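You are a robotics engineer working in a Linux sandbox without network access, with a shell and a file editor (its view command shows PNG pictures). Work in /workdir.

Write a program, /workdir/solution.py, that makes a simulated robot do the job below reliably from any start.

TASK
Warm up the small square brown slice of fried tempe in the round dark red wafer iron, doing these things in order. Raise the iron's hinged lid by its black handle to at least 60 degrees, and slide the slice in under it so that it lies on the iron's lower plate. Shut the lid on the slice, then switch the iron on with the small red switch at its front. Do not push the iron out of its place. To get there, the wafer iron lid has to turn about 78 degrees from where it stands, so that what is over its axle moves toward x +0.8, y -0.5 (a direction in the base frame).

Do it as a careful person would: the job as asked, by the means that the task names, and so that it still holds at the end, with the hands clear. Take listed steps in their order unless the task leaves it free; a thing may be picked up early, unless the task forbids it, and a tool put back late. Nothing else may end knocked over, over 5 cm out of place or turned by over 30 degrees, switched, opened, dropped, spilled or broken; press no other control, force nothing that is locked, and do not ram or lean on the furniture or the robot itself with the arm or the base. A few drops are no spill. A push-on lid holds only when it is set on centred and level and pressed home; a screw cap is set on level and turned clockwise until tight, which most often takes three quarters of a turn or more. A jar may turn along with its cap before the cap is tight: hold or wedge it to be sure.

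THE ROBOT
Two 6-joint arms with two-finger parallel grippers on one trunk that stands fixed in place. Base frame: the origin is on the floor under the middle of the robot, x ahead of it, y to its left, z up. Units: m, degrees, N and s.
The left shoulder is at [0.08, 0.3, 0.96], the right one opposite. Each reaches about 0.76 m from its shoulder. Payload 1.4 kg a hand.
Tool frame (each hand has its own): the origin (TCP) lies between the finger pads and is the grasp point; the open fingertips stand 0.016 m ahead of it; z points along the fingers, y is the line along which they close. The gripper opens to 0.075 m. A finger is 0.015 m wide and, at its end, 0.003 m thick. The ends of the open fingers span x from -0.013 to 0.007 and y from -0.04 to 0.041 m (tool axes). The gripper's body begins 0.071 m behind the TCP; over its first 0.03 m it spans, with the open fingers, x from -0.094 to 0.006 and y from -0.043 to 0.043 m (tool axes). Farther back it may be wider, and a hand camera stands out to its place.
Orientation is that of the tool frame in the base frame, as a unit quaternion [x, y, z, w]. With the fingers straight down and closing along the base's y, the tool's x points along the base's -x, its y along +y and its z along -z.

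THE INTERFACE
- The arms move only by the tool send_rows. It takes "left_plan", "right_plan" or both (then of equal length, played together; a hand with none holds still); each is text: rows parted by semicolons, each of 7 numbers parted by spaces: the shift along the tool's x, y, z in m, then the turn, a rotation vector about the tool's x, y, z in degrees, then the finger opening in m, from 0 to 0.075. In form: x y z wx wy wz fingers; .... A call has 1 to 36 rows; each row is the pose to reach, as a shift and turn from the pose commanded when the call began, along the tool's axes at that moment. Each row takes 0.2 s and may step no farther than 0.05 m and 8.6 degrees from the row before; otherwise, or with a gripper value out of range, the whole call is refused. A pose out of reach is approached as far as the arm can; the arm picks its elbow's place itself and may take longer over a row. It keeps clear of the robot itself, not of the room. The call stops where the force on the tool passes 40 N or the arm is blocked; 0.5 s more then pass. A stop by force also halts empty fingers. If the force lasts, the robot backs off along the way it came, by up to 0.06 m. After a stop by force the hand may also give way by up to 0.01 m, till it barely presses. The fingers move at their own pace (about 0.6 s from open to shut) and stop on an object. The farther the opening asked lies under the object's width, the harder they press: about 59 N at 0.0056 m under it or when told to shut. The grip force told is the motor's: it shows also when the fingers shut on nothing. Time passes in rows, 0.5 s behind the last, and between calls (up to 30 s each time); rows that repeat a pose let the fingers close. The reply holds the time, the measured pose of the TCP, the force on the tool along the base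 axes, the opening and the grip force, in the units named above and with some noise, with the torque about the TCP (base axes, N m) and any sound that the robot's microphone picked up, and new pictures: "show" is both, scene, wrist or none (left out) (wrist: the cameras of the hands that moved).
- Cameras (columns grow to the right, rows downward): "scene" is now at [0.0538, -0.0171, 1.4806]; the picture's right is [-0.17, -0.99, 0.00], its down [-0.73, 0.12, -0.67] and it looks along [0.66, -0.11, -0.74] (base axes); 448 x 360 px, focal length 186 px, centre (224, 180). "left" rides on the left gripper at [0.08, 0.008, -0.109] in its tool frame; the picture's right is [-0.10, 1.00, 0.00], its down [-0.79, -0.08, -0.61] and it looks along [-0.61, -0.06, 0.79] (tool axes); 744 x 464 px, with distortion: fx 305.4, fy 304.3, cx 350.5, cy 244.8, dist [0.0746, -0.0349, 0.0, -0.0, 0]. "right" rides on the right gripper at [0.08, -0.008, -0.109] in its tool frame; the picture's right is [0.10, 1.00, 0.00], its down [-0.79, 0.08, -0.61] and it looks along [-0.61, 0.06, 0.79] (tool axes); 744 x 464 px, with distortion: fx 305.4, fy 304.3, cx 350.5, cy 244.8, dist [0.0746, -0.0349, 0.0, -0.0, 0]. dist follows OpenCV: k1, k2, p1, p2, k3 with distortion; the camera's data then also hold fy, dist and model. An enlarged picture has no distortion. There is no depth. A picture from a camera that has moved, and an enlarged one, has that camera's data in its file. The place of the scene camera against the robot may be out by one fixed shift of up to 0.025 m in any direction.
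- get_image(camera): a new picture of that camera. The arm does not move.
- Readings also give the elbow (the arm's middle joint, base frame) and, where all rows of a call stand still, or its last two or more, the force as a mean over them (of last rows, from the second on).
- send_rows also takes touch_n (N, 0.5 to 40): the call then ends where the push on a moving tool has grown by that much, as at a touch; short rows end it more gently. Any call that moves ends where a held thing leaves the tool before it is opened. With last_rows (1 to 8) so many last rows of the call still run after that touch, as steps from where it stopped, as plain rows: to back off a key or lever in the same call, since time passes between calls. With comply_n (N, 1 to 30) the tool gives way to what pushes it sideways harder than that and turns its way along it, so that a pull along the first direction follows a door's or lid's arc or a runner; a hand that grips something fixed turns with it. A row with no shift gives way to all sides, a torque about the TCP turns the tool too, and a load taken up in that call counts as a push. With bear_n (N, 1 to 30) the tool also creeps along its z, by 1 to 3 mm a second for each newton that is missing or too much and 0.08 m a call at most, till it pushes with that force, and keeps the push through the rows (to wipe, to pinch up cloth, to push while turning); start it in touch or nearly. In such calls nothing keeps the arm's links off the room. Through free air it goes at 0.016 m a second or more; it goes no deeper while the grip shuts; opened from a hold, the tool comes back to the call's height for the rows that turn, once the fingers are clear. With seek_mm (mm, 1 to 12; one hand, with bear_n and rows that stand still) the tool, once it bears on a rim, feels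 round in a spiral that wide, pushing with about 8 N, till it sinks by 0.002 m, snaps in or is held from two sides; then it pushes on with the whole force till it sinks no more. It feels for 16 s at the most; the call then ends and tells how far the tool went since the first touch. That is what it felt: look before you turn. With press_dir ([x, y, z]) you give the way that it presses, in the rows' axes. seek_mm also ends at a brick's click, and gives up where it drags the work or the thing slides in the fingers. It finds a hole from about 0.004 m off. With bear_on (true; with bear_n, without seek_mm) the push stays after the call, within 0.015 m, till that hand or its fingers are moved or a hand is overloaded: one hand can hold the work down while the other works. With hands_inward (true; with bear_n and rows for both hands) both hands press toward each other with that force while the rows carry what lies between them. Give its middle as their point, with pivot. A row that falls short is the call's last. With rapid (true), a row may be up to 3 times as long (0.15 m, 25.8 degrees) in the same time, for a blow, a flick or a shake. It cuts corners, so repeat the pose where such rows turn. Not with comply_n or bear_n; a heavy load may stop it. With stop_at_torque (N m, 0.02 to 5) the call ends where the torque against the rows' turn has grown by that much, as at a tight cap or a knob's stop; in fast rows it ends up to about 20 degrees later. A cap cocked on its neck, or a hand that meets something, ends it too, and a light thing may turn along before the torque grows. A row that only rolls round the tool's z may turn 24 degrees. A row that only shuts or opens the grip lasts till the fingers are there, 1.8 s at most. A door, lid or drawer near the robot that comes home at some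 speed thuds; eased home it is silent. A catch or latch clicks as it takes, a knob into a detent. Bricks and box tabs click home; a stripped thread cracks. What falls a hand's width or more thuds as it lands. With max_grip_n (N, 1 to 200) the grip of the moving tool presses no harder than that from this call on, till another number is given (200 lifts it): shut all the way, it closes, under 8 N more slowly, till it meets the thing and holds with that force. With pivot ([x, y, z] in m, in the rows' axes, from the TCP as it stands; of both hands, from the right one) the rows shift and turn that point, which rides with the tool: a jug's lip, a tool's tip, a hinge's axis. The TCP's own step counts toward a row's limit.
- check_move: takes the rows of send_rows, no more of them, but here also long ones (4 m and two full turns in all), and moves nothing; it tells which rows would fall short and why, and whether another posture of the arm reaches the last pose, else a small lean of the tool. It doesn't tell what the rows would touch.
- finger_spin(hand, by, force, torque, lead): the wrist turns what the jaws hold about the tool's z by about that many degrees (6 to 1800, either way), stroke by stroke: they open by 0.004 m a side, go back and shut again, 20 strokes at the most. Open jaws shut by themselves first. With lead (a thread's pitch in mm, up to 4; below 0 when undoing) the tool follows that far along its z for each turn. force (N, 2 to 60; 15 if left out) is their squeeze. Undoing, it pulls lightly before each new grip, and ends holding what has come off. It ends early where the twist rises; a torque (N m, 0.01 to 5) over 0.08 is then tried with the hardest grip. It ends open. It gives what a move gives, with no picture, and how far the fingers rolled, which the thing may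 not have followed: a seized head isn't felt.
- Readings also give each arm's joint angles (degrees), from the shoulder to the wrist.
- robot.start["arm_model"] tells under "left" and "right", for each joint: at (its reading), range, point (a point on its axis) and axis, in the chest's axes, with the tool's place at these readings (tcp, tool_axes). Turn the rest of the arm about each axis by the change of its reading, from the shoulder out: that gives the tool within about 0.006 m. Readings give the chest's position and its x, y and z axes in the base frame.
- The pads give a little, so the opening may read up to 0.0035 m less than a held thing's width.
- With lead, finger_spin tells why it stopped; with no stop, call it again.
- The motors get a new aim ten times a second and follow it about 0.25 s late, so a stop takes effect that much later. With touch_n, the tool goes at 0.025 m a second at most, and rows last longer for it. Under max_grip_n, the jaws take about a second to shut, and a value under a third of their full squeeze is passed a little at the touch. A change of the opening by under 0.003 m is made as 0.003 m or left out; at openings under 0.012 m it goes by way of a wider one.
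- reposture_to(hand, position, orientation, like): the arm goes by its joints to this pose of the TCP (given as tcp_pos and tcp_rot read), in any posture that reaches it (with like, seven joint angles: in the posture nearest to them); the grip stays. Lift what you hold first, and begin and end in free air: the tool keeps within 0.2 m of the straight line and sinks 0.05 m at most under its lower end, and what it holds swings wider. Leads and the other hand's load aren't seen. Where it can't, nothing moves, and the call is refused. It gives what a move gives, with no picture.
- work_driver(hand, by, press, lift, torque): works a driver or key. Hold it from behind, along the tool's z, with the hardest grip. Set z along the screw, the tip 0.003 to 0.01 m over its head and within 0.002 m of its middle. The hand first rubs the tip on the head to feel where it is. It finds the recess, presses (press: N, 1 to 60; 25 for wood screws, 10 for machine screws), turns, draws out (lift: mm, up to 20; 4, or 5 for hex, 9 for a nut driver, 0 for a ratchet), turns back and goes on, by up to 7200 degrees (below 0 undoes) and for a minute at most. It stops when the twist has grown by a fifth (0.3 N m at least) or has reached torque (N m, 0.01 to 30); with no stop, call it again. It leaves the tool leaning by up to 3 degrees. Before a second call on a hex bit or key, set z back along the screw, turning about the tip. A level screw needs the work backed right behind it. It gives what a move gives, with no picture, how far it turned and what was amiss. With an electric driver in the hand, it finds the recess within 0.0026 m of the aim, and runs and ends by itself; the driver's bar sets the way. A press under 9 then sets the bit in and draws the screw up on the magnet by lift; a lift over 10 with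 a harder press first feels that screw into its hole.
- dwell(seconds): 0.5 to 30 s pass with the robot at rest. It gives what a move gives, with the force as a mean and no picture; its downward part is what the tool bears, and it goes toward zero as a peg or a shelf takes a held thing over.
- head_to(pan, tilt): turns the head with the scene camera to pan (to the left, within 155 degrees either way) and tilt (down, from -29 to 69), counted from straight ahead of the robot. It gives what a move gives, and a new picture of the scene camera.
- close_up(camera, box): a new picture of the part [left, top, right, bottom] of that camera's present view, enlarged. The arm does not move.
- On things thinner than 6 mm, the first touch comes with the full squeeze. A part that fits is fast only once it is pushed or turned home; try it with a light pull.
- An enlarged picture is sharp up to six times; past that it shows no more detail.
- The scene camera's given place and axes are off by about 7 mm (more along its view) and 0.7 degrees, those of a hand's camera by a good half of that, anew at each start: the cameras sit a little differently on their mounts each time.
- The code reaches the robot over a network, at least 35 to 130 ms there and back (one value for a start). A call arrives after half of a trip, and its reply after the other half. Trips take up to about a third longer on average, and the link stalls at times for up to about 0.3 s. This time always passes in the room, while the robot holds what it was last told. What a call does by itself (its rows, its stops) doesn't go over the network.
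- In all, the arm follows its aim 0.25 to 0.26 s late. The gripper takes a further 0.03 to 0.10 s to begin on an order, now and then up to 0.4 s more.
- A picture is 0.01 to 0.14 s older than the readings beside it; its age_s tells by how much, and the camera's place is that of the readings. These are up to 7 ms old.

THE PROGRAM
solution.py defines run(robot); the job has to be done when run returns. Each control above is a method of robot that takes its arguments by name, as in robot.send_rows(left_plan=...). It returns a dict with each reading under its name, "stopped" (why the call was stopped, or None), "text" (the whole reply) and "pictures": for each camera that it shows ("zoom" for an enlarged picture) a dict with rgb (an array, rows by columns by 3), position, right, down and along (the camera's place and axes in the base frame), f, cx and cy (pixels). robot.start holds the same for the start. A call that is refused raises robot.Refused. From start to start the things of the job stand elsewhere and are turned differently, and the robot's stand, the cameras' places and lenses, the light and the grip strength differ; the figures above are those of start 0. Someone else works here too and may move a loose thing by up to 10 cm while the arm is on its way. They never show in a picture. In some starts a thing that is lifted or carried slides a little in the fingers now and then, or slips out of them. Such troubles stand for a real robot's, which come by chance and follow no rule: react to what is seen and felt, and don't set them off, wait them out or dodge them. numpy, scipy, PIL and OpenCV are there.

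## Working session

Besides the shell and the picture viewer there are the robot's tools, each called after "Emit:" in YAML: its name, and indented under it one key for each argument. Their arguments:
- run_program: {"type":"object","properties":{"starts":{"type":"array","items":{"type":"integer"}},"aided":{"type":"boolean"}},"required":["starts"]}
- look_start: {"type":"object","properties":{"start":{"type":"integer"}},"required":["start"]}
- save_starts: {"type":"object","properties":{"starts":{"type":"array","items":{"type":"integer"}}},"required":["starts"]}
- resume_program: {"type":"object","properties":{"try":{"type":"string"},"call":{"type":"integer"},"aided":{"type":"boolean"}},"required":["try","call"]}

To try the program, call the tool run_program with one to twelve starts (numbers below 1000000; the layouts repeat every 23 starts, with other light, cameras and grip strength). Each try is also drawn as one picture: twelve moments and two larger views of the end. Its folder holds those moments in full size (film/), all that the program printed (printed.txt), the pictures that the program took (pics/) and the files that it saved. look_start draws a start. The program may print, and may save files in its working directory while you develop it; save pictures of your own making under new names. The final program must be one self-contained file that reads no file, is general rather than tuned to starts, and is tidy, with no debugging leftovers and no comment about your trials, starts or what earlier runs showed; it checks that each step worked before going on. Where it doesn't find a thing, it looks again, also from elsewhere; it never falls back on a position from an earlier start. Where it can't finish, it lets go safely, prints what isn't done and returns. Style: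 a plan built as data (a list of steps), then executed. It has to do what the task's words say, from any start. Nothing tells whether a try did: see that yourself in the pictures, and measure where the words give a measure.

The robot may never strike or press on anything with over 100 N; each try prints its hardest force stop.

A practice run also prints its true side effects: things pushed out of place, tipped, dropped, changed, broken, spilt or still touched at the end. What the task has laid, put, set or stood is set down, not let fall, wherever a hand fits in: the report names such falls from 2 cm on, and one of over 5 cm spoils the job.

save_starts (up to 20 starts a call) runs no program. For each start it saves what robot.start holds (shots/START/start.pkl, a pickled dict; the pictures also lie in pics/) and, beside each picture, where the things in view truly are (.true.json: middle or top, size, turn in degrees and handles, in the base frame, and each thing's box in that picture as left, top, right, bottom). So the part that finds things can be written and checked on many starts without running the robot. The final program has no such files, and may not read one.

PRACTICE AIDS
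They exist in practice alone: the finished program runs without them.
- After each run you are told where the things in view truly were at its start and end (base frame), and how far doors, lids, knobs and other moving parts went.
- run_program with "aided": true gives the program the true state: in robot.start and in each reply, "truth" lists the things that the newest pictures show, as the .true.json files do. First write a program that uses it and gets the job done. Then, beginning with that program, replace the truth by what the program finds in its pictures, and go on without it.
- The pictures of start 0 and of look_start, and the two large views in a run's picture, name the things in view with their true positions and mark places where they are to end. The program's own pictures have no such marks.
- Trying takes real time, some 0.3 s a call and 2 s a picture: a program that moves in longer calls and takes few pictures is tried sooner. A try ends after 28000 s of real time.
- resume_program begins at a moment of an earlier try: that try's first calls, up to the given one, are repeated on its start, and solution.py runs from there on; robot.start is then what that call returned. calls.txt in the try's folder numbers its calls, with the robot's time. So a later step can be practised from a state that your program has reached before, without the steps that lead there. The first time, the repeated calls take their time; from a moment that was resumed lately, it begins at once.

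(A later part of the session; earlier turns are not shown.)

```bash
cd /workdir/dev; cat p1_geom.py p2_vision.py
```

```text
"""Warm a slice of tempe in a wafer iron.

The right hand takes the lid's handle from the side and swings it; the left hand
carries the slice and presses the switch.  The arms' readings are some degrees off,
so before each contact the hand's own camera fits a model of the iron (or of the
slice) to its picture, and the hand is steered in the frame that it saw.

Iron frame: origin on the counter under the plate's middle, x from the handle to
the hinge, y along the hinge to the left, z up.  Poses are 4 x 4 matrices; lengths
are in metres and angles in degrees.
"""
from collections import namedtuple

import cv2
import numpy as np
from numpy.linalg import inv, norm
from scipy.ndimage import map_coordinates
from scipy.optimize import least_squares
from scipy.spatial import ConvexHull
from scipy.spatial.transform import Rotation


class Failed(Exception):
    """A step could not be done as it was tried."""


# ------------------------------------------------------------------ geometry

def pose(rotation=np.eye(3), position=(0, 0, 0)):
    matrix = np.eye(4)
    matrix[:3, :3], matrix[:3, 3] = rotation, position
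    return matrix


def shift(x=0.0, y=0.0, z=0.0):
    return pose(position=(x, y, z))


def turn(axis, degrees):
    return pose(Rotation.from_euler(axis, degrees, degrees=True).as_matrix())


def twist(x, about):
    """A shift x[:3] and a turn x[3:6] (radians) about a point."""
    rotation = Rotation.from_rotvec(x[3:6]).as_matrix()
    return pose(rotation, x[:3] + about - rotation @ about)


def apply(matrix, points):
    return np.asarray(points) @ matrix[:3, :3].T + matrix[:3, 3]


def unit(vectors):
    return vectors / (norm(vectors, axis=-1, keepdims=True) + 1e-12)


def bearing(vector):
    return np.degrees(np.arctan2(vector[1], vector[0]))


def wrap(angle, period=360.0):
    return (angle + period / 2) % period - period / 2


def tool_pose(position, heading, pitch, roll=0.0, point=(0, 0, 0)):
    """The tool with its `point` at `position` and its fingers `pitch` under level."""
    facing = turn("z", heading) @ turn("y", 90 + pitch) @ turn("z", roll)
    return shift(*position) @ facing @ shift(*-np.asarray(point))


def between(start, end, step, degrees):
    """Evenly spaced poses after `start`, up to and with `end`."""
    rotation = Rotation.from_matrix(start[:3, :3].T @ end[:3, :3]).as_rotvec()
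    way = end[:3, 3] - start[:3, 3]
    count = max(1, int(np.ceil(max(norm(way) / step, np.degrees(norm(rotation)) / degrees))))
    return [pose(start[:3, :3] @ Rotation.from_rotvec(rotation * t).as_matrix(),
                 start[:3, 3] + way * t) for t in np.arange(1, count + 1) / count]


# -------------------------------------------------------------------- shapes

RED, DARK, UNKNOWN = 1, 0, -1
Part = namedtuple("Part", "corners faces colour spacing")


def part(corners, colour, spacing=0.004):
    """A convex solid; `spacing` is the distance between samples of its outline."""
    faces = ConvexHull(corners).equations
    faces = faces[np.unique(faces.round(4), axis=0, return_index=True)[1]]
    return Part(np.asarray(corners), faces, colour, spacing)


def moved(solid, matrix):
    return solid._replace(corners=apply(matrix, solid.corners), faces=solid.faces @ inv(matrix))


def drum(*rings):
    """Corners of a round body through the given (radius, height) rings."""
    angle = np.linspace(0, 2 * np.pi, 48, endpoint=False)
    return np.vstack([np.c_[r * np.cos(angle), r * np.sin(angle), np.full(48, z)] for r, z in rings])


def block(low, high, rounding=0.0):
    """Corners of a box with rounded edges."""
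    low, high = np.array(low), np.array(high)
    signs = np.array([(i, j, k) for i in (-1, 1) for j in (-1, 1) for k in (-1, 1)])
    bulge = unit(np.argwhere(np.ones((2, 2, 2)))[1:].astype(float))
    core = (low + high) / 2 + signs * ((high - low) / 2 - rounding)
    return np.unique((core[:, None] + rounding * signs[:, None] * bulge).reshape(-1, 3), axis=0)


IRON_RADIUS = 0.104
PLATE_HEIGHT, PLATE_RADIUS = 0.057, 0.074
HINGE = np.array([0.112, 0.0, 0.074])
HANDLE_GRIP = np.array([-0.139, -0.010, 0.087])
SWITCH_AXLE = np.array([-0.1295, 0.020, 0.030])
SWITCH_TILT = 12.0

BASE = [part(drum((0.100, 0.0057), (IRON_RADIUS, 0.046), (0.1015, 0.050)), RED),
        part(drum((0.078, 0.050), (0.078, 0.0675)), DARK),
        part(block((-0.126, -0.050, 0.010), (-0.090, 0.050, 0.048), 0.005), DARK, 0.002),
        part(block((0.092, -0.040, 0.020), (0.130, 0.040, 0.070)), UNKNOWN)]
LID = [part(drum((0.1017, 0.074), (0.085, 0.0964)), RED),
       part(drum((0.0813, 0.0668), (0.0813, 0.074)), DARK),
       part(block((-0.156, -0.030, 0.080), (-0.095, 0.030, 0.0936), 0.004), DARK, 0.002),
       part(block((0.098, -0.032, 0.066), (0.124, 0.032, 0.100)), UNKNOWN)]
ROCKER = part(block((-0.006, -0.0078, -0.0113), (0.002, 0.0078, 0.0113), 0.0015), RED, 0.0013)

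SLICE_SIZE = np.array([0.037, 0.034, 0.012])
SLICE = block(-SLICE_SIZE / 2, SLICE_SIZE / 2, 0.004)

# Tool frame: a fingertip's outline as the hand's camera sees it (y from the pad).
FINGERTIP = np.array([(-0.0245, 0, -0.006), (-0.0059, 0, 0.016), (0.0051, 0, 0.016),
                      (0.0051, 0.0028, 0.016), (0.006, 0.0077, -0.015)])
TIP_CORNER, TIP_MIDDLE = (0.005, 0, 0.016), (0, 0, 0.016)


def lid_pose(angle):
    return shift(*HINGE) @ turn("y", angle) @ shift(*-HINGE)


def iron_parts(lid, rocker=-SWITCH_TILT):
    """The iron's solids: the lid's come first, the rocker last."""
    return ([moved(solid, lid_pose(lid)) for solid in LID] + BASE
            + [moved(ROCKER, shift(*SWITCH_AXLE) @ turn("y", rocker))])


def hand_parts(opening):
    """Solids that enclose the fingers and the gripper's body, in the tool frame."""
    profile = ((0.008, 0.019, 0.005), (-0.010, 0.019, 0.005), (0.009, -0.065, 0.018),
               (-0.098, -0.058, 0.014), (-0.098, -0.075, 0.014))
    fingers = [[(x, side * (opening / 2 + y), z) for x, z, thick in profile for y in (-0.002, thick)]
               for side in (-1, 1)]
    body = block((-0.098, -0.048, -0.120), (0.009, 0.048, -0.055))
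    return [part(corners, UNKNOWN) for corners in fingers + [body]]


def cast(solids, eye, rays):
    """For each ray, the index of the first solid that it meets (or -1), and how far."""
    nearest, which = np.full(len(rays), np.inf), np.full(len(rays), -1)
    for index, solid in enumerate(solids):
        middle = solid.corners.mean(0)
        near = np.flatnonzero(norm(np.cross(unit(rays), middle - eye), axis=1)
                              < norm(solid.corners - middle, axis=1).max())
        slope = rays[near] @ solid.faces[:, :3].T
        reach = -(solid.faces @ np.r_[eye, 1]) / np.where(np.abs(slope) < 1e-12, 1e-12, slope)
        enter = np.where(slope < 0, reach, 0).max(1)
        hit = (enter < np.where(slope >= 0, reach, np.inf).min(1)) & (enter < nearest[near])
        nearest[near[hit]], which[near[hit]] = enter[hit], index
    return which, nearest


def outline(solid, eye):
    """Points on a solid's outline as seen from `eye`, and the outward directions there."""
    rays = solid.corners - eye
    ahead = unit(rays.mean(0))
    across = np.linalg.svd(ahead[None])[2][1:]
    ring = solid.corners[ConvexHull(rays @ across.T / np.maximum(rays @ ahead, 1e-3)[:, None]).vertices]
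    sides = np.roll(ring, -1, axis=0) - ring
    length = np.r_[0, np.cumsum(norm(sides, axis=1))]
    along = np.arange(solid.spacing / 2, length[-1], solid.spacing)
    side = np.searchsorted(length, along) - 1
    points = ring[side] + unit(sides[side]) * (along - length[side])[:, None]
    outward = unit(np.cross(points - eye, sides[side]))
    return points, -outward * np.sign(outward @ ahead)[:, None], unit(sides[side])


def clearance(tool, opening, solids):
    """The least distance of the hand and its camera from the solids and the counter."""
    lens = block((0.066, -0.022, -0.128), (0.100, 0.022, -0.100))
    clouds = [solid.corners for solid in hand_parts(opening)] + [lens]
    points = np.vstack([(c[:, None] * t + c[None] * (1 - t)).reshape(-1, 3)
                        for c in clouds for t in (0.25, 0.5)])
    points = np.c_[apply(tool, points), np.ones(len(points))]
    return min((points @ solid.faces.T).max(1).min() for solid in solids)


# -------------------------------------------------------------------- vision

class View:
    """A picture with its camera; `hidden` are solids known to stand before the lens."""

    def __init__(self, picture, offset=(0, 0, 0), hidden=()):
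        self.rgb = cv2.GaussianBlur(picture["rgb"].astype(np.float32), (0, 0), 0.9)
        self.size = np.array(self.rgb.shape[1::-1])
        u, _, vt = np.linalg.svd(np.array([picture[k] for k in ("right", "down", "along")]).T)
        self.axes = u @ vt
        self.eye = np.asarray(picture["position"]) + offset
        self.focal = np.array([picture["f"], picture.get("fy", picture["f"])])
        self.centre = np.array([picture["cx"], picture["cy"]]) - 0.5
        self.bend = picture.get("dist", (0, 0))[:2]
        self.hidden = list(hidden)
        self.light = self.rgb.sum(2)
        self.red = self.rgb[..., 0] + self.rgb[..., 2] - 2 * self.rgb[..., 1]

    def _stretch(self, flat):
        r2 = np.minimum((flat * flat).sum(-1, keepdims=True), 2.3)
        return 1 + self.bend[0] * r2 + self.bend[1] * r2 * r2

    def project(self, points):
        local = (np.asarray(points) - self.eye) @ self.axes
        flat = local[..., :2] / np.maximum(local[..., 2:], 1e-4)
        return flat * self._stretch(flat) * self.focal + self.centre

    def rays(self, pixels):
        flat = bent = (np.atleast_2d(pixels) - self.centre) / self.focal
        for _ in range(4):
            flat = bent / self._stretch(flat)
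        return unit(np.c_[flat, np.ones(len(flat))]) @ self.axes.T

    def inside(self, pixels, margin=4):
        return ((pixels >= margin) & (pixels < self.size - 1 - margin)).all(-1)

    def red_mask(self):
        """From -1 (not the iron's red) to 1 (surely)."""
        return np.clip((self.red / (self.light + 30) - 0.2) / 0.08, -1, 1)

    def box_round(self, point, radius):
        """The box for a close-up that shows `radius` all round a point."""
        half = radius * self.focal[0] / norm(point - self.eye) * self.size / self.size[1]
        half = np.clip(half, self.size / 12, self.size / 2 - 1)
        middle = np.clip(self.project(point), half, self.size - half)
        return [int(round(v)) for v in (*(middle - half), *(middle + half))]


def sample(image, pixels):
    return map_coordinates(image, np.moveaxis(pixels[..., ::-1], -1, 0), order=1, mode="nearest")


def peak(values, index):
    """The top of each row's hill near `index`, as a fractional index, and its height."""
    rows, last = np.arange(len(values)), values.shape[1] - 2
    for _ in range(4):
        index = np.clip(index, 1, last)
        near = np.stack([values[rows, index + k] for k in (-1, 0, 1)])
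        top = index + np.clip((near[0] - near[2]) / np.minimum(2 * (near[0] - 2 * near[1] + near[2]), -1e-6), -1, 1)
        index = index + near.argmax(0) - 1
    return top, near[1]


def camera_offset(view, tool, opening):
    """Where a hand's camera truly sits (tool axes), told by the fingertips in its picture."""
    points, ahead, sides = [], [], []
    for side in (-1, 1):
        line = (FINGERTIP + (0, opening / 2, 0)) * (1, side, 1)
        for start, end, count in zip(line, line[1:], (8, 5, 2, 14)):
            points += [start + (end - start) * t for t in (np.arange(count) + 0.5) / count]
            ahead += [(end - start) * 0.01] * count
            sides += [side] * count
    points = np.array(points)

    def pixels(offset):
        return view.project(apply(tool, points - offset))

    along = unit(pixels(-np.array(ahead)) - pixels(0))
    outward = along[:, ::-1] * (1, -1) * np.array(sides)[:, None]
    shade = np.log(view.light + 30)
    grid = np.mgrid[-0.016:0.0161:0.001, -0.014:0.0141:0.001, -0.021:0.0211:0.003].reshape(3, -1).T
    tried = pixels(grid[:, None])
    rise = sample(shade, tried + 1.5 * outward) - sample(shade, tried - 1.5 * outward)
    offset = grid[np.clip(rise, -0.1, 0.3).sum(1).argmax()]
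    for reach in (4, 3, 2):
        steps = np.arange(-reach - 1, reach + 1.1, 0.5)
        profile = sample(view.light, pixels(offset)[:, None] + steps[:, None] * outward[:, None])
        rise = profile[:, 4:] - profile[:, :-4]
        top, height = peak(rise, rise.argmax(1))
        found = pixels(offset) + (steps[2] + top * 0.5)[:, None] * outward
        clear = height > 12
        fit = least_squares(lambda x: np.r_[((pixels(x) - found) * outward).sum(1) * clear, x / 0.01],
                            offset, loss="cauchy", f_scale=0.5, x_scale=0.001)
        offset = fit.x
    agree = (np.abs(fit.fun[:-3]) < 0.7) & clear
    return offset, agree.reshape(2, -1).mean(1).min()


Sighting = namedtuple("Sighting", "frame lid share count")


def solids_in(view, frame, lid, rocker=-SWITCH_TILT):
    """All that the view is known to hold, the colour of each, and the eye, in the iron's frame."""
    solids = iron_parts(lid, rocker) + [moved(solid, inv(frame)) for solid in view.hidden]
    return solids, np.array([solid.colour for solid in solids] + [DARK]), apply(inv(frame), view.eye)


def red_borders(view, frame, lid, rocker):
    """Where the model's red borders on other colours: points, their solids, and the ways out of red."""
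    solids, colours, eye = solids_in(view, frame, lid, rocker)
    borders = []
    for index, solid in enumerate(solids):
        if solid.colour == UNKNOWN:
            continue
        points, outward, along = outline(solid, eye)
        within, _ = cast(solids, eye, points - 0.0015 * outward - eye)
        beyond, depth = cast(solids, eye, points + 0.0015 * outward - eye)
        pixels = view.project(apply(frame, points))
        keep = (within == index) & (colours[beyond] == 1 - solid.colour) & (depth > 0.985) & view.inside(pixels)
        normal = unit(view.project(apply(frame, points + 1e-4 * along)) - pixels)[:, ::-1] * (1, -1)
        out = np.sign(((view.project(apply(frame, points + 1e-4 * outward)) - pixels) * normal).sum(1))
        normal *= out[:, None] * (1 if solid.colour == RED else -1)
        borders.append((points[keep], np.full(keep.sum(), index), normal[keep]))
    return [np.concatenate(column) for column in zip(*borders)]


def find_borders(view, pixels, normals, reach):
    """Looks along each normal for where red ends; gives the places and which were found."""
    steps = np.arange(-reach - 2, reach + 2.1, 0.5)
    lines = pixels[:, None] + steps[:, None] * normals[:, None]
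    sideways = normals[:, None, ::-1] * (1.5, -1.5)
    red, light = (np.mean([sample(image, lines + k * sideways) for k in (-1, 0, 1)], 0)
                  for image in (view.red, view.light))
    drop = red[:, :-6] - red[:, 6:]
    hue = np.maximum(red / (light + 30), 0)
    sure = np.clip((hue[:, :-6] - hue[:, 6:]) / 0.12, 0, 1)
    best = (np.sqrt(np.maximum(drop, 0)) * sure * np.exp(-0.35 * (steps[3:-3] / reach) ** 2)).argmax(1)
    top, height = peak(drop, best)
    found = (height > 5) & (sure[np.arange(len(best)), best] > 0.4)
    return pixels + (steps[3] + top * 0.5)[:, None] * normals, found


def fit_iron(view, frame, lid, about, doubt, reaches=(16, 10, 6, 4, 3), rocker=-SWITCH_TILT):
    """Bends the iron's pose and lid angle onto the picture's red borders.

    `doubt` tells how far the given pose may be off: shift, tilt, turn and lid angle.
    """
    first, scale = frame, np.r_[[doubt[0]] * 3, np.radians([doubt[1], doubt[1], doubt[2], doubt[3]])]
    first_lid, x = lid, np.zeros(7)
    for reach in reaches:
        points, solid, normals = red_borders(view, frame, lid, rocker)
        if len(points) < 20:
            return Sighting(first, first_lid, 0.0, 0)
        places, found = find_borders(view, view.project(apply(frame, points)), normals, reach)
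        on_lid, shut = solid < len(LID), apply(inv(lid_pose(lid)), points)

        def misfit(x):
            swung = apply(lid_pose(first_lid + np.degrees(x[6])), shut)
            pixels = view.project(apply(twist(x, about) @ first, np.where(on_lid[:, None], swung, points)))
            return ((pixels - places) * normals).sum(1)[found]

        def cost(x):
            soft = max(0.7, reach / 5)
            error = misfit(x) / soft
            return np.r_[np.sign(error) * np.sqrt(np.log1p(error * error)), 2 * x / scale]

        x = least_squares(cost, x, x_scale=scale, max_nfev=15).x
        frame, lid = twist(x, about) @ first, first_lid + np.degrees(x[6])
    count = int((np.abs(misfit(x)) < 1.5).sum())
    return Sighting(frame, lid, count / len(points), count)


def slide_iron(view, frame, lid, reach, cell=5):
    """Slides the model's red patch over the picture; gives the best score and pose."""
    cells = view.size // cell
    pad = reach // cell
    grid = np.stack(np.meshgrid(*(np.arange(-pad, n + pad) for n in cells)), -1)
    solids, colours, eye = solids_in(view, frame, lid)
    rays = view.rays(((grid + 0.5) * cell - 0.5).reshape(-1, 2)) @ frame[:3, :3]
    seen = colours[cast(solids[:len(solids) - len(view.hidden)], eye, rays)[0]].reshape(grid.shape[:2])
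    covered = cast(solids[len(solids) - len(view.hidden):], eye, rays)[0].reshape(grid.shape[:2]) >= 0
    patch = (seen == RED).astype(np.float32)
    patch -= (cv2.dilate(patch, np.ones((7, 7))) > 0) & (seen == DARK)
    mask = cv2.resize(view.red_mask()[:cells[1] * cell, :cells[0] * cell], tuple(cells), interpolation=cv2.INTER_AREA)
    mask[covered[pad:-pad, pad:-pad]] = 0
    scores = cv2.matchTemplate(patch, np.maximum(mask, -0.5).astype(np.float32), cv2.TM_CCORR)
    row, column = np.unravel_index(scores.argmax(), scores.shape)
    middle = apply(frame, (0, 0, PLATE_HEIGHT))
    ray = view.rays(view.project(middle) + (pad - np.array([column, row])) * cell)[0]
    return scores.max(), shift(*(view.eye + ray * norm(middle - view.eye) - middle)) @ frame


def red_blobs(view):
    """Guesses of the iron's place from the picture's larger red patches, the largest first."""
    count, labels, stats, middles = cv2.connectedComponentsWithStats((view.red_mask() > 0).astype(np.uint8))
    guesses = []
    for index in 1 + np.argsort(-stats[1:count, cv2.CC_STAT_AREA])[:3]:
        rays = view.rays(np.argwhere(labels == index)[:, ::-1])
        ahead = view.rays(middles[index])[0]
        width = np.ptp(rays @ unit(np.cross(ahead, (0, 0, 1))))
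        if 0.12 < width < 0.7:
            guesses.append(view.eye + ahead * 2 * IRON_RADIUS / width)
    return guesses


def search_iron(view, lid):
    """The upright iron in a close picture of it, whichever way it is turned."""
    guesses = red_blobs(view)
    if not guesses:
        return Sighting(np.eye(4), lid, 0.0, 0)
    place = shift(*guesses[0]) @ shift(z=-0.07)
    tried = sorted((slide_iron(view, place @ turn("z", yaw), lid, 60, 6) for yaw in range(0, 360, 12)),
                   key=lambda result: -result[0])
    return max((fit_iron(view, frame, lid, frame[:3, 3], (0.05, 0.7, 15, 1)) for _, frame in tried[:3]),
               key=lambda sighting: sighting.share)


def mottled(rgb):
    """Whether these pixels are patchy golden brown and pale, like the slice."""
    warmth = (rgb[:, 0] - rgb[:, 2]) / (rgb[:, 0] + rgb[:, 2] + 1)
    low, high = np.percentile(warmth, (12, 88))
    return high > 0.22 and high - low > 0.1


def spot_slices(view, frame, level, cell=0.002, span=0.5):
    """Middles (iron frame) of slice-like patches on the plane `level`, the likeliest first."""
    axis = np.arange(-span, span, cell)
    points = np.stack([*np.meshgrid(axis, axis), np.full((len(axis),) * 2, level + SLICE_SIZE[2] / 2)], -1)
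    pixels = view.project(apply(frame, points)).astype(np.float32)
    plan = cv2.remap(view.rgb, pixels[..., 0], pixels[..., 1], cv2.INTER_LINEAR, borderMode=cv2.BORDER_REPLICATE)
    ground = cv2.medianBlur(plan[..., 0].astype(np.uint8), 45)
    bright = (plan[..., 0] > 1.45 * ground + 14) & view.inside(pixels, 0)
    bright = cv2.morphologyEx(bright.astype(np.uint8), cv2.MORPH_CLOSE, np.ones((3, 3)))
    bright = cv2.morphologyEx(bright, cv2.MORPH_OPEN, np.ones((4, 4)))
    count, labels, stats, _ = cv2.connectedComponentsWithStats(bright)
    spots = []
    for index in range(1, count):
        size = stats[index, cv2.CC_STAT_AREA] * cell ** 2 / (SLICE_SIZE[0] * SLICE_SIZE[1])
        if 0.35 < size < 4 and mottled(plan[labels == index]):
            spots.append((abs(np.log(size / 1.4)), points[labels == index].mean(0)))
    return [middle for _, middle in sorted(spots, key=lambda spot: spot[0])]


def fit_slice(view, frame, middle, doubt):
    """The slice's middle and yaw (iron frame) from its outline near `middle`, or None.

    `doubt` tells how far the height of `middle` may be off.
    """
    centre = view.project(apply(frame, middle))
    radius = 0.025 * view.focal[0] / norm(apply(frame, middle) - view.eye)
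    rows, columns = np.indices(view.light.shape)
    away = np.hypot(columns - centre[0], rows - centre[1]) / radius
    red = view.rgb[..., 0]
    if (away < 0.6).sum() < 20:
        return None
    ground, top = np.median(red[(away > 1.1) & (away < 1.8)]), np.percentile(red[away < 1.1], 85)
    bright = ((red > ground + 0.3 * (top - ground)) & (away < 1.8)).astype(np.uint8)
    bright = cv2.morphologyEx(bright, cv2.MORPH_OPEN, np.ones((3, 3)))
    gap = np.ones((int(radius / 8) + 1,) * 2)
    count, labels = cv2.connectedComponents(cv2.dilate(bright, gap))
    if count < 2 or top < 1.3 * ground + 10:
        return None
    patch = (labels == np.bincount(labels[(labels > 0) & (away < 1.8)], (2 - away)[(labels > 0) & (away < 1.8)]).argmax()) & (bright > 0)
    pixels = np.argwhere(patch)[:, ::-1]
    if len(pixels) < 30 or not view.inside(pixels, 1).all() or not mottled(view.rgb[patch]):
        return None
    angle = np.linspace(0, 2 * np.pi, 48, endpoint=False)
    ways = np.array([np.cos(angle), np.sin(angle)])
    extent = (pixels @ ways).max(0)

    def cost(x):
        corners = apply(frame @ shift(*x[:3]) @ turn("z", x[3]), SLICE)
        error = ((view.project(corners) @ ways).max(0) - extent) / radius * 0.025
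        return np.r_[error / 0.001, (x[2] - middle[2]) / doubt]

    fit = min((least_squares(cost, np.r_[middle, yaw], x_scale=(0.005, 0.005, 0.005, 10), loss="soft_l1", max_nfev=30)
               for yaw in range(0, 180, 45)), key=lambda result: result.cost)
    return (fit.x[:3], fit.x[3], np.sqrt(np.mean(fit.fun ** 2))) if np.sqrt(np.mean(fit.fun ** 2)) < 1.5 else None
```

```bash
cd /workdir/dev; cat p3_arm.py p4_job.py dbg.py mk.sh t.py mont.py
```

```text
# ---------------------------------------------------------------------- arms

WIDE = 0.075
JOINT_MARGIN = np.array([[3, 3], [3, 3], [26, 3], [3, 3], [6, 6], [5, 5]])


class Arm:
    """One arm with its gripper and camera."""

    def __init__(self, robot, side):
        self.robot, self.side, self.reply = robot, side, robot.start
        self.command = self.tool
        self.opening = WIDE
        self.offset = np.zeros(3)    # of the camera from its given place, in tool axes
        self.frame = None            # the iron's pose in this arm's readings

        model = robot.start["arm_model"][side]
        joints = [i for i, (low, high) in enumerate(model["range"]) if high > low]
        chest = pose(np.array(robot.start["chest axes"]).T, robot.start["chest position"])
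        self.rest = np.array(model["at"])[joints]
        self.limits = np.array(model["range"])[joints] + JOINT_MARGIN * (1, -1)
        self.pivots = apply(chest, np.array(model["point"])[joints])
        self.axes = unit(np.array(model["axis"])[joints] @ chest[:3, :3].T)
        self.rest_tool = chest @ pose(np.array(model["tool_axes"]).T, model["tcp"])
        self.shoulder = self.pivots[0]

    @property
    def tool(self):
        return pose(Rotation.from_quat(self.reply[self.side + "_tcp_rot"]).as_matrix(),
                    self.reply[self.side + "_tcp_pos"])

    @property
    def gap(self):
        return self.reply[self.side + "_opening"]

    @property
    def lag(self):
        """The shift by which the command now stands beyond the tool."""
        return shift(*(self.command - self.tool)[:3, 3])

    def reaches(self, target):
        """Whether the joints can bring the tool to this pose, with some room to spare."""
        angles = self.rest.copy()
        angles[0] += bearing(target[:3, 3] - self.shoulder) * np.sign(self.axes[0, 2])
        for _ in range(40):
            chain, columns = np.eye(4), []
            for pivot, axis, angle in zip(self.pivots, self.axes, np.radians(angles - self.rest)):
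                columns.append((apply(chain, pivot), chain[:3, :3] @ axis))
                chain = chain @ twist(np.r_[0, 0, 0, axis * angle], pivot)
            tool = chain @ self.rest_tool
            error = np.r_[(target - tool)[:3, 3],
                          0.2 * Rotation.from_matrix(target[:3, :3] @ tool[:3, :3].T).as_rotvec()]
            if norm(error) < 0.0005:
                return True
            jacobian = np.array([np.r_[np.cross(axis, tool[:3, 3] - pivot), 0.2 * axis] for pivot, axis in columns]).T
            step = np.linalg.solve(jacobian.T @ jacobian + 1e-4 * np.eye(6), jacobian.T @ error)
            angles = np.clip(angles + np.clip(np.degrees(step), -15, 15), *self.limits.T)
        return False

    def move(self, *poses, opening=None, step=0.035, hold=1, **options):
        """Goes through the poses on straight lines, `step` a row, and rests `hold` rows."""
        self.opening = self.opening if opening is None else opening
        path = [self.command]
        for target in poses:
            path += between(path[-1], target, step, 7.0)
        path = path[1:] + path[-1:] * hold
        while path:
            rows, path = path[:36], path[36:]
            plan = []
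            for target in rows:
                local = inv(self.command) @ target
                row = (*local[:3, 3], *Rotation.from_matrix(local[:3, :3]).as_rotvec(degrees=True), self.opening)
                plan.append(" ".join(f"{value:.5f}" for value in row))
            self.reply = self.robot.send_rows(**{self.side + "_plan": "; ".join(plan)}, **options)
            self.command = rows[-1]
            if self.reply["stopped"] or "out of reach" in self.reply["text"]:
                self.command = self.tool
                raise Failed(f"the {self.side} arm fell short: {self.reply['stopped'] or 'out of reach'}")

    def grip(self, force):
        self.move(opening=0.0, hold=6, max_grip_n=force)

    def release(self, opening):
        self.move(opening=opening, hold=3)

    def _view(self, picture):
        tool = self.tool
        hand = [moved(solid, tool) for solid in hand_parts(max(self.gap, 0))]
        return View(picture, tool[:3, :3] @ self.offset, hand)

    def look(self, *poses, **options):
        """Moves, comes to rest and takes a picture."""
        self.move(*poses, hold=2, show="wrist", **options)
        pictures = self.reply.get("pictures") or {}
        if self.side not in pictures:
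            pictures = self.robot.get_image(camera=self.side)["pictures"]
        return self._view(pictures[self.side])

    def close_up(self, view, point, radius):
        reply = self.robot.close_up(camera=self.side, box=view.box_round(point, radius))
        return self._view(reply["pictures"]["zoom"])

    def near_body(self, forward, height, heading, pitch):
        """A pose `forward` of the shoulder and `height` above it."""
        return tool_pose(self.shoulder + (forward, 0, height), heading, pitch)


# ----------------------------------------------------------------------- job

LID_OPEN, LID_ENOUGH, LID_SHUT = 77.0, 66.0, 2.0
HANDLE_FORCE, SLICE_FORCE = 7.0, 4.5
PICK_PITCH = 46.0
GOOD_FIT = 0.6


class Job:
    """What is known of the scene, and the steps that change it."""

    def __init__(self, robot):
        self.robot = robot
        self.left, self.right = Arm(robot, "left"), Arm(robot, "right")
        self.scene = View(robot.start["pictures"]["scene"])
        self.frame = None    # the iron's pose as the head sees it
        self.lid = 0.0
        self.slice = None    # its middle, in the iron's frame

    # -- looking

    def head_close_up(self, point, radius):
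        reply = self.robot.close_up(camera="scene", box=self.scene.box_round(point, radius))
        return View(reply["pictures"]["zoom"])

    def head_views(self):
        """The head's present view, then views with the head turned elsewhere."""
        yield self.scene
        for pan, tilt in ((0, 45), (-35, 45), (35, 45), (0, 25), (0, 62)):
            self.scene = View(self.robot.head_to(pan=pan, tilt=tilt)["pictures"]["scene"])
            yield self.scene

    def find_iron(self):
        for view in self.head_views():
            for guess in red_blobs(view):
                sighting = search_iron(self.head_close_up(guess, 0.17), self.lid)
                if sighting.share > GOOD_FIT and sighting.count > 100:
                    self.frame = sighting.frame
                    return
        raise Failed("the wafer iron is not to be seen")

    def find_slice(self):
        for view in self.head_views():
            for sideways in (0.1, -0.15, 0.35):
                close = self.head_close_up(apply(self.frame, (-0.08, sideways, 0)), 0.2)
                for level in (0.0, PLATE_HEIGHT):
                    for middle in spot_slices(close, self.frame, level)[:4]:
                        found = fit_slice(close, self.frame, middle, 0.003)
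                        if found and (level > 0) == (norm(found[0][:2]) < 0.135):
                            self.slice = found[0]
                            return
        raise Failed("the slice is not to be seen")

    def see_iron(self, arm, view, rough=False, lid_doubt=1.0):
        """Fits the iron to a hand's picture and keeps the pose if the fit is good."""
        about = arm.tool[:3, 3]
        if rough:
            starts = [slide_iron(view, arm.frame @ turn("z", yaw), self.lid, 90)[1] for yaw in (0, -10, 10)]
            sighting = max((fit_iron(view, start, self.lid, about, (0.025, 6, 6, lid_doubt), (24, 16, 10, 6, 4, 3))
                            for start in starts), key=lambda result: result.share * min(result.count, 150))
        else:
            sighting = fit_iron(view, arm.frame, self.lid, about, (0.006, 1.5, 1.5, lid_doubt))
        good = sighting.share > GOOD_FIT and sighting.count > (100 if rough else 40)
        if good:
            arm.frame, self.lid = sighting.frame, sighting.lid
        return good

    def see_slice(self, view, doubt):
        """The slice's middle and yaw as the left hand sees it, near where it was last."""
        arm = self.left
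        level = self.slice[2] - SLICE_SIZE[2] / 2
        spots = [middle for middle in spot_slices(view, arm.frame, level, span=0.45) if norm(middle - self.slice) < 0.16]
        for middle in sorted(spots, key=lambda spot: norm(spot - self.slice))[:2] + [self.slice]:
            found = fit_slice(arm.close_up(view, apply(arm.frame, middle), 0.045), arm.frame, middle, doubt)
            if found:
                self.slice = found[0]
                return found[1]
        return None

    # -- getting ready

    def ready_hands(self):
        """Lifts both hands over the counter's height and squares each camera with its fingers."""
        for arm in (self.left, self.right):
            arm.move(shift(z=0.08) @ arm.command, arm.near_body(0.27, 0.11, 0, 65), opening=WIDE)
            for heading, pitch in ((0, 25), (-15, 12), (15, 12), (0, 0)):
                arm.offset = np.zeros(3)
                view = arm.look(arm.near_body(0.36, 0.16, heading, pitch))
                offset, agreement = camera_offset(view, arm.tool, arm.gap)
                if agreement > 0.6:
                    arm.offset = offset
                    break
            arm.frame = self.frame

    # -- the lid

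    def handle_pose(self, angle, back=0.0):
        """The right hand's hold on the handle with the lid at `angle`, drawn `back` to the side."""
        heading, pitch = np.interp(angle, (0, 70), (78, 90)), np.interp(angle, (0, 35), (13, 0))
        hold = tool_pose(HANDLE_GRIP, heading, pitch, -90) @ shift(-0.15 * back, 0, -back)
        return self.right.frame @ lid_pose(angle) @ hold

    def swing(self, start, end):
        count = int(abs(end - start) / 3) + 2
        self.right.move(*(self.handle_pose(angle) for angle in np.linspace(start, end, count)[1:]))

    def raise_lid(self):
        arm = self.right
        over = tool_pose((-0.138, -0.12, 0.162), 80, 50)
        if not self.see_iron(arm, arm.look(arm.frame @ over), rough=True):
            raise Failed("the right hand does not see the iron")
        arm.move(shift(z=0.045) @ self.handle_pose(0, 0.065), opening=0.05, hold=0)
        self.see_iron(arm, arm.look(self.handle_pose(0, 0.055), step=0.02))
        arm.move(self.handle_pose(0), step=0.015)
        arm.grip(HANDLE_FORCE)
        if not 0.009 < arm.gap < 0.03:
            raise Failed("the handle is not in the fingers")
        self.swing(0, LID_OPEN)
        arm.release(0.045)
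        self.lid = LID_OPEN
        self.measure_lid()

    def measure_lid(self):
        view = self.head_close_up(apply(self.frame, (0, 0, 0.1)), 0.2)
        sighting = fit_iron(view, self.frame, self.lid, self.frame[:3, 3], (0.003, 0.3, 1, 15), (24, 16, 10, 6, 4, 3))
        self.lid = sighting.lid

    def shut_lid(self):
        arm = self.right
        arm.grip(HANDLE_FORCE)
        self.swing(LID_OPEN, 8)
        aim = 8
        self.lid = 10
        for _ in range(6):
            self.see_iron(arm, arm.look(), lid_doubt=6)
            if self.lid < LID_SHUT:
                break
            new = aim - min(self.lid - 0.5, 6)
            self.swing(aim, new)
            self.lid -= aim - new
            aim = new
        arm.release(0.05)
        arm.move(self.handle_pose(0, 0.06), step=0.02, hold=0)
        arm.move(shift(z=0.06) @ arm.command, arm.near_body(0.30, 0.14, 0, 45), opening=WIDE)
        self.measure_lid()

    # -- the slice

    def outward(self, point):
        """The heading (iron frame) from the left shoulder to a point of the iron's frame."""
        return bearing(point - apply(inv(self.left.frame), self.left.shoulder))

    def pick_pose(self, yaw):
        """The best way to take the slice: square to its sides, in reach and clear of the iron."""
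        arm, solids = self.left, iron_parts(self.lid)
        corner = self.slice - (0, 0, SLICE_SIZE[2] / 2 - 0.002)
        options = []
        for away in range(-60, 61, 4):
            heading = self.outward(corner) + away
            for pitch in (PICK_PITCH, PICK_PITCH - 4, PICK_PITCH + 10):
                askew = abs(wrap(heading - yaw, 90))
                options.append((askew + 0.25 * abs(away) + 1.5 * abs(pitch - PICK_PITCH), heading, pitch))
        for _, heading, pitch in sorted(options):
            hold = tool_pose(corner, heading, pitch, point=TIP_CORNER)
            if clearance(hold, 0.06, solids) > 0.003 and arm.reaches(arm.frame @ shift(z=0.04) @ hold):
                return heading, pitch
        raise Failed("the slice lies where the hand cannot take it")

    def pick_slice(self):
        arm = self.left

        def above(height, heading, pitch):
            corner = self.slice + (0, 0, height - SLICE_SIZE[2] / 2)
            return arm.frame @ tool_pose(corner, heading, pitch, point=TIP_CORNER) 

        view = arm.look(above(0.11, self.outward(self.slice) - 8, 42), opening=WIDE)
        if not self.see_iron(arm, view, rough=True):
            raise Failed("the left hand does not see the iron")
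        yaw = self.see_slice(view, 0.002)
        if yaw is None:
            raise Failed("the left hand does not see the slice")
        heading, pitch = self.pick_pose(yaw)
        for height in (0.06, 0.025):
            view = arm.look(above(height, heading, pitch), opening=0.065, step=0.02)
            self.see_slice(view, 0.003)
        view = arm.look(arm.lag @ above(0.002, heading, pitch), step=0.008)
        self.see_slice(view, 0.003)
        arm.grip(SLICE_FORCE)
        arm.look(shift(z=0.03) @ arm.command, step=0.012)
        self.pitch = pitch
        if not 0.025 < arm.gap < 0.052:
            raise Failed("the slice is not in the fingers")

    def place_pose(self):
        arm = self.left
        heading = self.outward(np.zeros(3))
        options = [(abs(pitch - self.pitch) + 500 * short, short, pitch)
                   for short in np.arange(0, 0.0351, 0.005) for pitch in np.arange(self.pitch, 33, -2)]
        for _, short, pitch in sorted(options):
            corner = apply(turn("z", heading), (-short, 0, PLATE_HEIGHT))
            hold = tool_pose(corner, heading, pitch, point=TIP_CORNER)
            if arm.reaches(arm.frame @ shift(z=0.015) @ hold):
                return hold
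        raise Failed("the plate is out of reach")

    def place_slice(self):
        arm = self.left
        arm.move(shift(z=0.075) @ arm.command, step=0.02, hold=0)
        hold = self.place_pose()
        back = shift(*-0.04 * hold[:3, 2])
        self.see_iron(arm, arm.look(arm.frame @ shift(z=0.025) @ back @ hold, step=0.025))
        hold = self.place_pose()
        self.see_iron(arm, arm.look(arm.frame @ shift(z=0.02) @ hold, step=0.012))
        self.see_iron(arm, arm.look(arm.lag @ arm.frame @ shift(z=0.001) @ hold, step=0.007))
        arm.release(arm.gap + 0.02)
        view = arm.look(arm.frame @ shift(z=0.015) @ back @ hold, arm.frame @ shift(z=0.03) @ back @ back @ hold, step=0.015)
        self.see_iron(arm, view)
        self.slice = hold[:3, 3] * (1, 1, 0) + (0, 0, PLATE_HEIGHT + SLICE_SIZE[2] / 2)
        self.see_slice(view, 0.002)
        arm.move(arm.frame @ tool_pose((-0.2, 0.1, 0.16), -10, 40))
        arm.move(arm.near_body(0.33, 0.14, -20, 40))

    # -- the switch

    def switch_on(self):
        arm = self.left

        def tip_at(x, z=0.0):
            return arm.frame @ tool_pose(SWITCH_AXLE + (x, 0, 0.0065 + z), -5, 24, 90, TIP_MIDDLE)

        arm.move(tip_at(-0.08, 0.08), opening=0.0, max_grip_n=20, hold=0)
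        if not self.see_iron(arm, arm.look(tip_at(-0.065, 0.03)), rough=True):
            raise Failed("the left hand does not see the iron")
        self.see_iron(arm, arm.look(tip_at(-0.035), step=0.015))
        self.see_iron(arm, arm.look(arm.lag @ tip_at(-0.016), step=0.008))
        lag = arm.lag
        for x in (-0.008, -0.004, 0.0, 0.004):
            self.see_iron(Probe(arm), arm.look(lag @ tip_at(x), step=0.004))
        self.see_iron(arm, arm.look(tip_at(-0.05), step=0.015))
        arm.move(tip_at(-0.08, 0.08), arm.near_body(0.33, 0.14, -20, 40))
        self.head_close_up(apply(self.frame, SWITCH_AXLE), 0.05)


class Probe:
    def __init__(self, arm):
        self.frame, self.tool = arm.frame, arm.tool


def run(robot):
    job = Job(robot)
    for step in (job.find_iron, job.find_slice, job.ready_hands, job.raise_lid, job.pick_slice, job.place_slice, job.shut_lid, job.switch_on):
        step()


# ===================== development logging (not part of the program) =====================
import pickle as _pickle, time as _time, traceback as _tb
np.set_printoptions(precision=1, suppress=True, linewidth=220)
_LOG = []; _FITS = []; _STATE = {}
class _Spy:
    def __init__(s, r):
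        s._r = r; s.start = r.start; s.Refused = r.Refused; s.n = 0; s._truth(r.start)
    def _truth(s, rep):
        for t in rep.get('truth', []) or []: _STATE[t['name']] = t
    def __getattr__(s, name):
        def call(**k):
            rep = getattr(s._r, name)(**k); s.n += 1; s._truth(rep); _STATE['n'] = s.n
            _LOG.append((s.n, name, k, {a: b for a, b in rep.items() if a != 'pictures'}))
            extra = [f'{a}: {b}' for a, b in rep.items() if a not in s.start and a not in ('pictures', 'truth') and 'joints allow' not in a and 'times' not in a]
            if name == 'send_rows':
                h = 'left' if 'left_plan' in k else 'right'
                tr = ''
                if 'wafer iron lid' in _STATE: tr = ' |lid %s sw %s sl %s' % (_STATE['wafer iron lid']['now'], _STATE.get('wafer iron switch', {}).get('now'), _STATE.get('fried tempe slice', {}).get('centre'))
                print('#%d t%.1f %s n%d' % (s.n, rep['t'], h[0], k[h + '_plan'].count(';') + 1), rep[h + '_tcp_pos'], 'F', rep[h + '_ft_force'], 'o', rep[h + '_opening'], rep[h + '_gripper_force'], 'q', np.round(rep[h + '_joint angles']).astype(int)[[0, 1, 3, 4, 5, 6]], rep['stopped'] or '', *extra, tr)
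            elif extra: print('#%d' % s.n, name, *extra)
            return rep
        return call
def _true_frame():
    l = _STATE.get('wafer iron lid')
    if not l: return None
    p = np.array(l['pivot']); c = np.array(_STATE['electric wafer iron']['centre'])
    return shift(p[0], p[1], 0.868) @ turn('z', bearing(p - c)) @ shift(-0.112)
def _wrap(cls, name, after):
    f = getattr(cls, name)
    def g(*a, **k):
        r = f(*a, **k); after(r, *a, **k); return r
    setattr(cls, name, g)
_View_init = View.__init__
def _vi(s, picture, *a, **k):
    _View_init(s, picture, *a, **k); s.src = (picture, a, k); s.n = _STATE.get('n', 0)
View.__init__ = _vi
def _spyfn(name, show):
    f = globals()[name]
    def g(view, *a, **k):
        r = f(view, *a, **k); _FITS.append((name, view.n, view.src, a, k, r, dict(_STATE))); show(r, view, *a, **k); return r
    globals()[name] = g
def _show_iron(r, view, frame, lid, about, *a, **k):
    T = _true_frame(); s = ''
    if T is not None:
        E = T @ inv(r.frame); s = 'true-read rot %s pos %s' % (Rotation.from_matrix(E[:3, :3]).as_rotvec(degrees=True), (apply(E, about) - about) * 1000)
    print('    iron@%d share %.2f n %d lid %.1f tcp %s moved %s' % (view.n, r.share, r.count, r.lid, apply(inv(r.frame), about) * 1000, (apply(inv(r.frame), about) - apply(inv(frame), about)) * 1000), s)
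def _show_slice(r, view, frame, middle, *a, **k):
    T = _true_frame(); s = ''
    if T is not None and r and 'fried tempe slice' in _STATE:
        t = _STATE['fried tempe slice']; s = 'err %s yaw %.0f' % ((r[0] - apply(inv(T), t['centre'])) * 1000, wrap(r[1] + bearing(T[:, 0]) - t['yaw'], 180))
    print('    slice@%d' % view.n, middle * 1000, '->', (r[0] * 1000, round(r[1]), *[round(float(x), 2) for x in r[2:]]) if r else None, s)
_spyfn('fit_iron', _show_iron); _spyfn('fit_slice', _show_slice)
_spyfn('camera_offset', lambda r, view, *a: print('    offset@%d' % view.n, r[0] * 1000, '%.2f' % r[1]))
_spyfn('spot_slices', lambda r, view, *a, **k: None)
for _n in [n for n in vars(Job) if not n.startswith('_') and callable(getattr(Job, n))]:
    if _n in globals().get('_QUIET', ('head_close_up', 'head_views', 'handle_pose', 'outward', 'see_iron', 'see_slice', 'swing')): continue
    def _mk(f, n):
        def g(*a, **k):
            print('>', n); return f(*a, **k)
        return g
    setattr(Job, _n, _mk(getattr(Job, _n), _n))
_run = run
def run(robot):
    try: _run(_Spy(robot))
    except Exception: print(_tb.format_exc())
    finally:
        seen = {}
        fits = [(n, i, seen.setdefault(id(src[0]), ({a: b for a, b in src[0].items()}, tuple(list(map(tuple, x)) if isinstance(x, list) else x for x in src[1]), src[2])), a, k, tuple(r) if isinstance(r, tuple) else r, st) for n, i, src, a, k, r, st in _FITS]
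        _pickle.dump((_LOG, fits), open('log.pkl', 'wb'))
#!/bin/bash
cd /workdir/dev
cat p1_geom.py p2_vision.py p3_arm.py p4_job.py > sol.py
if [ "$1" = final ]; then cp sol.py ../solution.py; else cat sol.py dbg.py > ../solution.py; fi
python3 -c "import ast;ast.parse(open('/workdir/solution.py').read())"
from sol import *
import pickle,kin
np.set_printoptions(precision=0,suppress=True,linewidth=200)
def frame_true(i):
    p,u,v=kin.iron(i);return shift(p[0],p[1],0.868)@turn('z',bearing(-u))@shift(-0.112)
class R:pass
for i in range(23):
    r=R();r.start=pickle.load(open(f'../shots/{i}/start.pkl','rb'));j=Job(r);F=frame_true(i);j.left.frame=j.right.frame=F
    L,A=j.left,j.right;sl=kin.truth(i)['fried tempe slice'];j.slice=apply(inv(F),sl['centre']);j.lid=77
    b=lambda a,*T:''.join('y' if a.reaches(t) else 'N' for t in T)
    tip=lambda x,z=0:F@tool_pose(SWITCH_AXLE + (x, 0, 0.0065 + z), -5, 24, 90, TIP_MIDDLE)
    hd,p=j.pick_pose(sl['yaw']-bearing(F[:,0]));j.pitch=p
    try:H=j.place_pose();pl=(apply(H,TIP_CORNER)*1000,round(np.degrees(np.arcsin(-H[2,2]))),b(L,F@shift(z=0.025)@shift(*-0.04*H[:3,2])@H,F@shift(z=0.02)@H))
    except Failed as e:pl=e
    print(i,b(L,L.near_body(0.27,0.11,0,65),*[L.near_body(0.36,0.16,h,p) for h,p in((0,25),(-15,12),(15,12),(0,0))],L.near_body(0.33,0.14,-20,40)),
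      b(A,F@tool_pose((-0.138,-0.12,0.162),80,50),shift(z=0.045)@j.handle_pose(0,0.065),j.handle_pose(0,0.055),*[j.handle_pose(a) for a in(-4,0,20,40,60,77,82)],A.near_body(0.30,0.14,0,45)),
      b(L,F@tool_pose(j.slice+(0,0,0.104),j.outward(j.slice)-8,42,point=TIP_CORNER)),round(hd-j.outward(j.slice)),round(wrap(hd-sl['yaw']+bearing(F[:,0]),90)),p,pl,b(L,tip(-.08,.08),tip(-.065,.03),tip(-.05),tip(0)),(inv(F)@tip(0))[:3,0].round(1)*10)
import sys,cv2,numpy as np
def tile(im,flip,w=744,h=464,g=0.6):
    im=(255*(im/255.)**g).astype(np.uint8)
    if flip: im=im[::-1,::-1]
    s=min(w/im.shape[1],h/im.shape[0]);im=cv2.resize(im,None,fx=s,fy=s,interpolation=cv2.INTER_CUBIC if s>1 else cv2.INTER_AREA)
    z=np.zeros((h,w,3),np.uint8);z[:min(h,im.shape[0]),:min(w,im.shape[1])]=im[:h,:w];return z
def grid(ts,cols):
    while len(ts)%cols:ts.append(np.zeros_like(ts[0]))
    return np.vstack([np.hstack(ts[i:i+cols]) for i in range(0,len(ts),cols)])
if __name__=='__main__':
    d=sys.argv[1];cols=int(sys.argv[2]);ts=[]
    w=min(744,1600//cols);h=int(w*464/744)
    for n in sys.argv[3:]:
        im=cv2.imread(f'{d}/pics/{n}.png');t=tile(im,im.shape[1]>500,w,h)
        cv2.putText(t,n,(5,20),0,0.6,(0,255,255),2);ts.append(t)
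    cv2.imwrite('/workdir/viz/a.png',grid(ts,cols))
```

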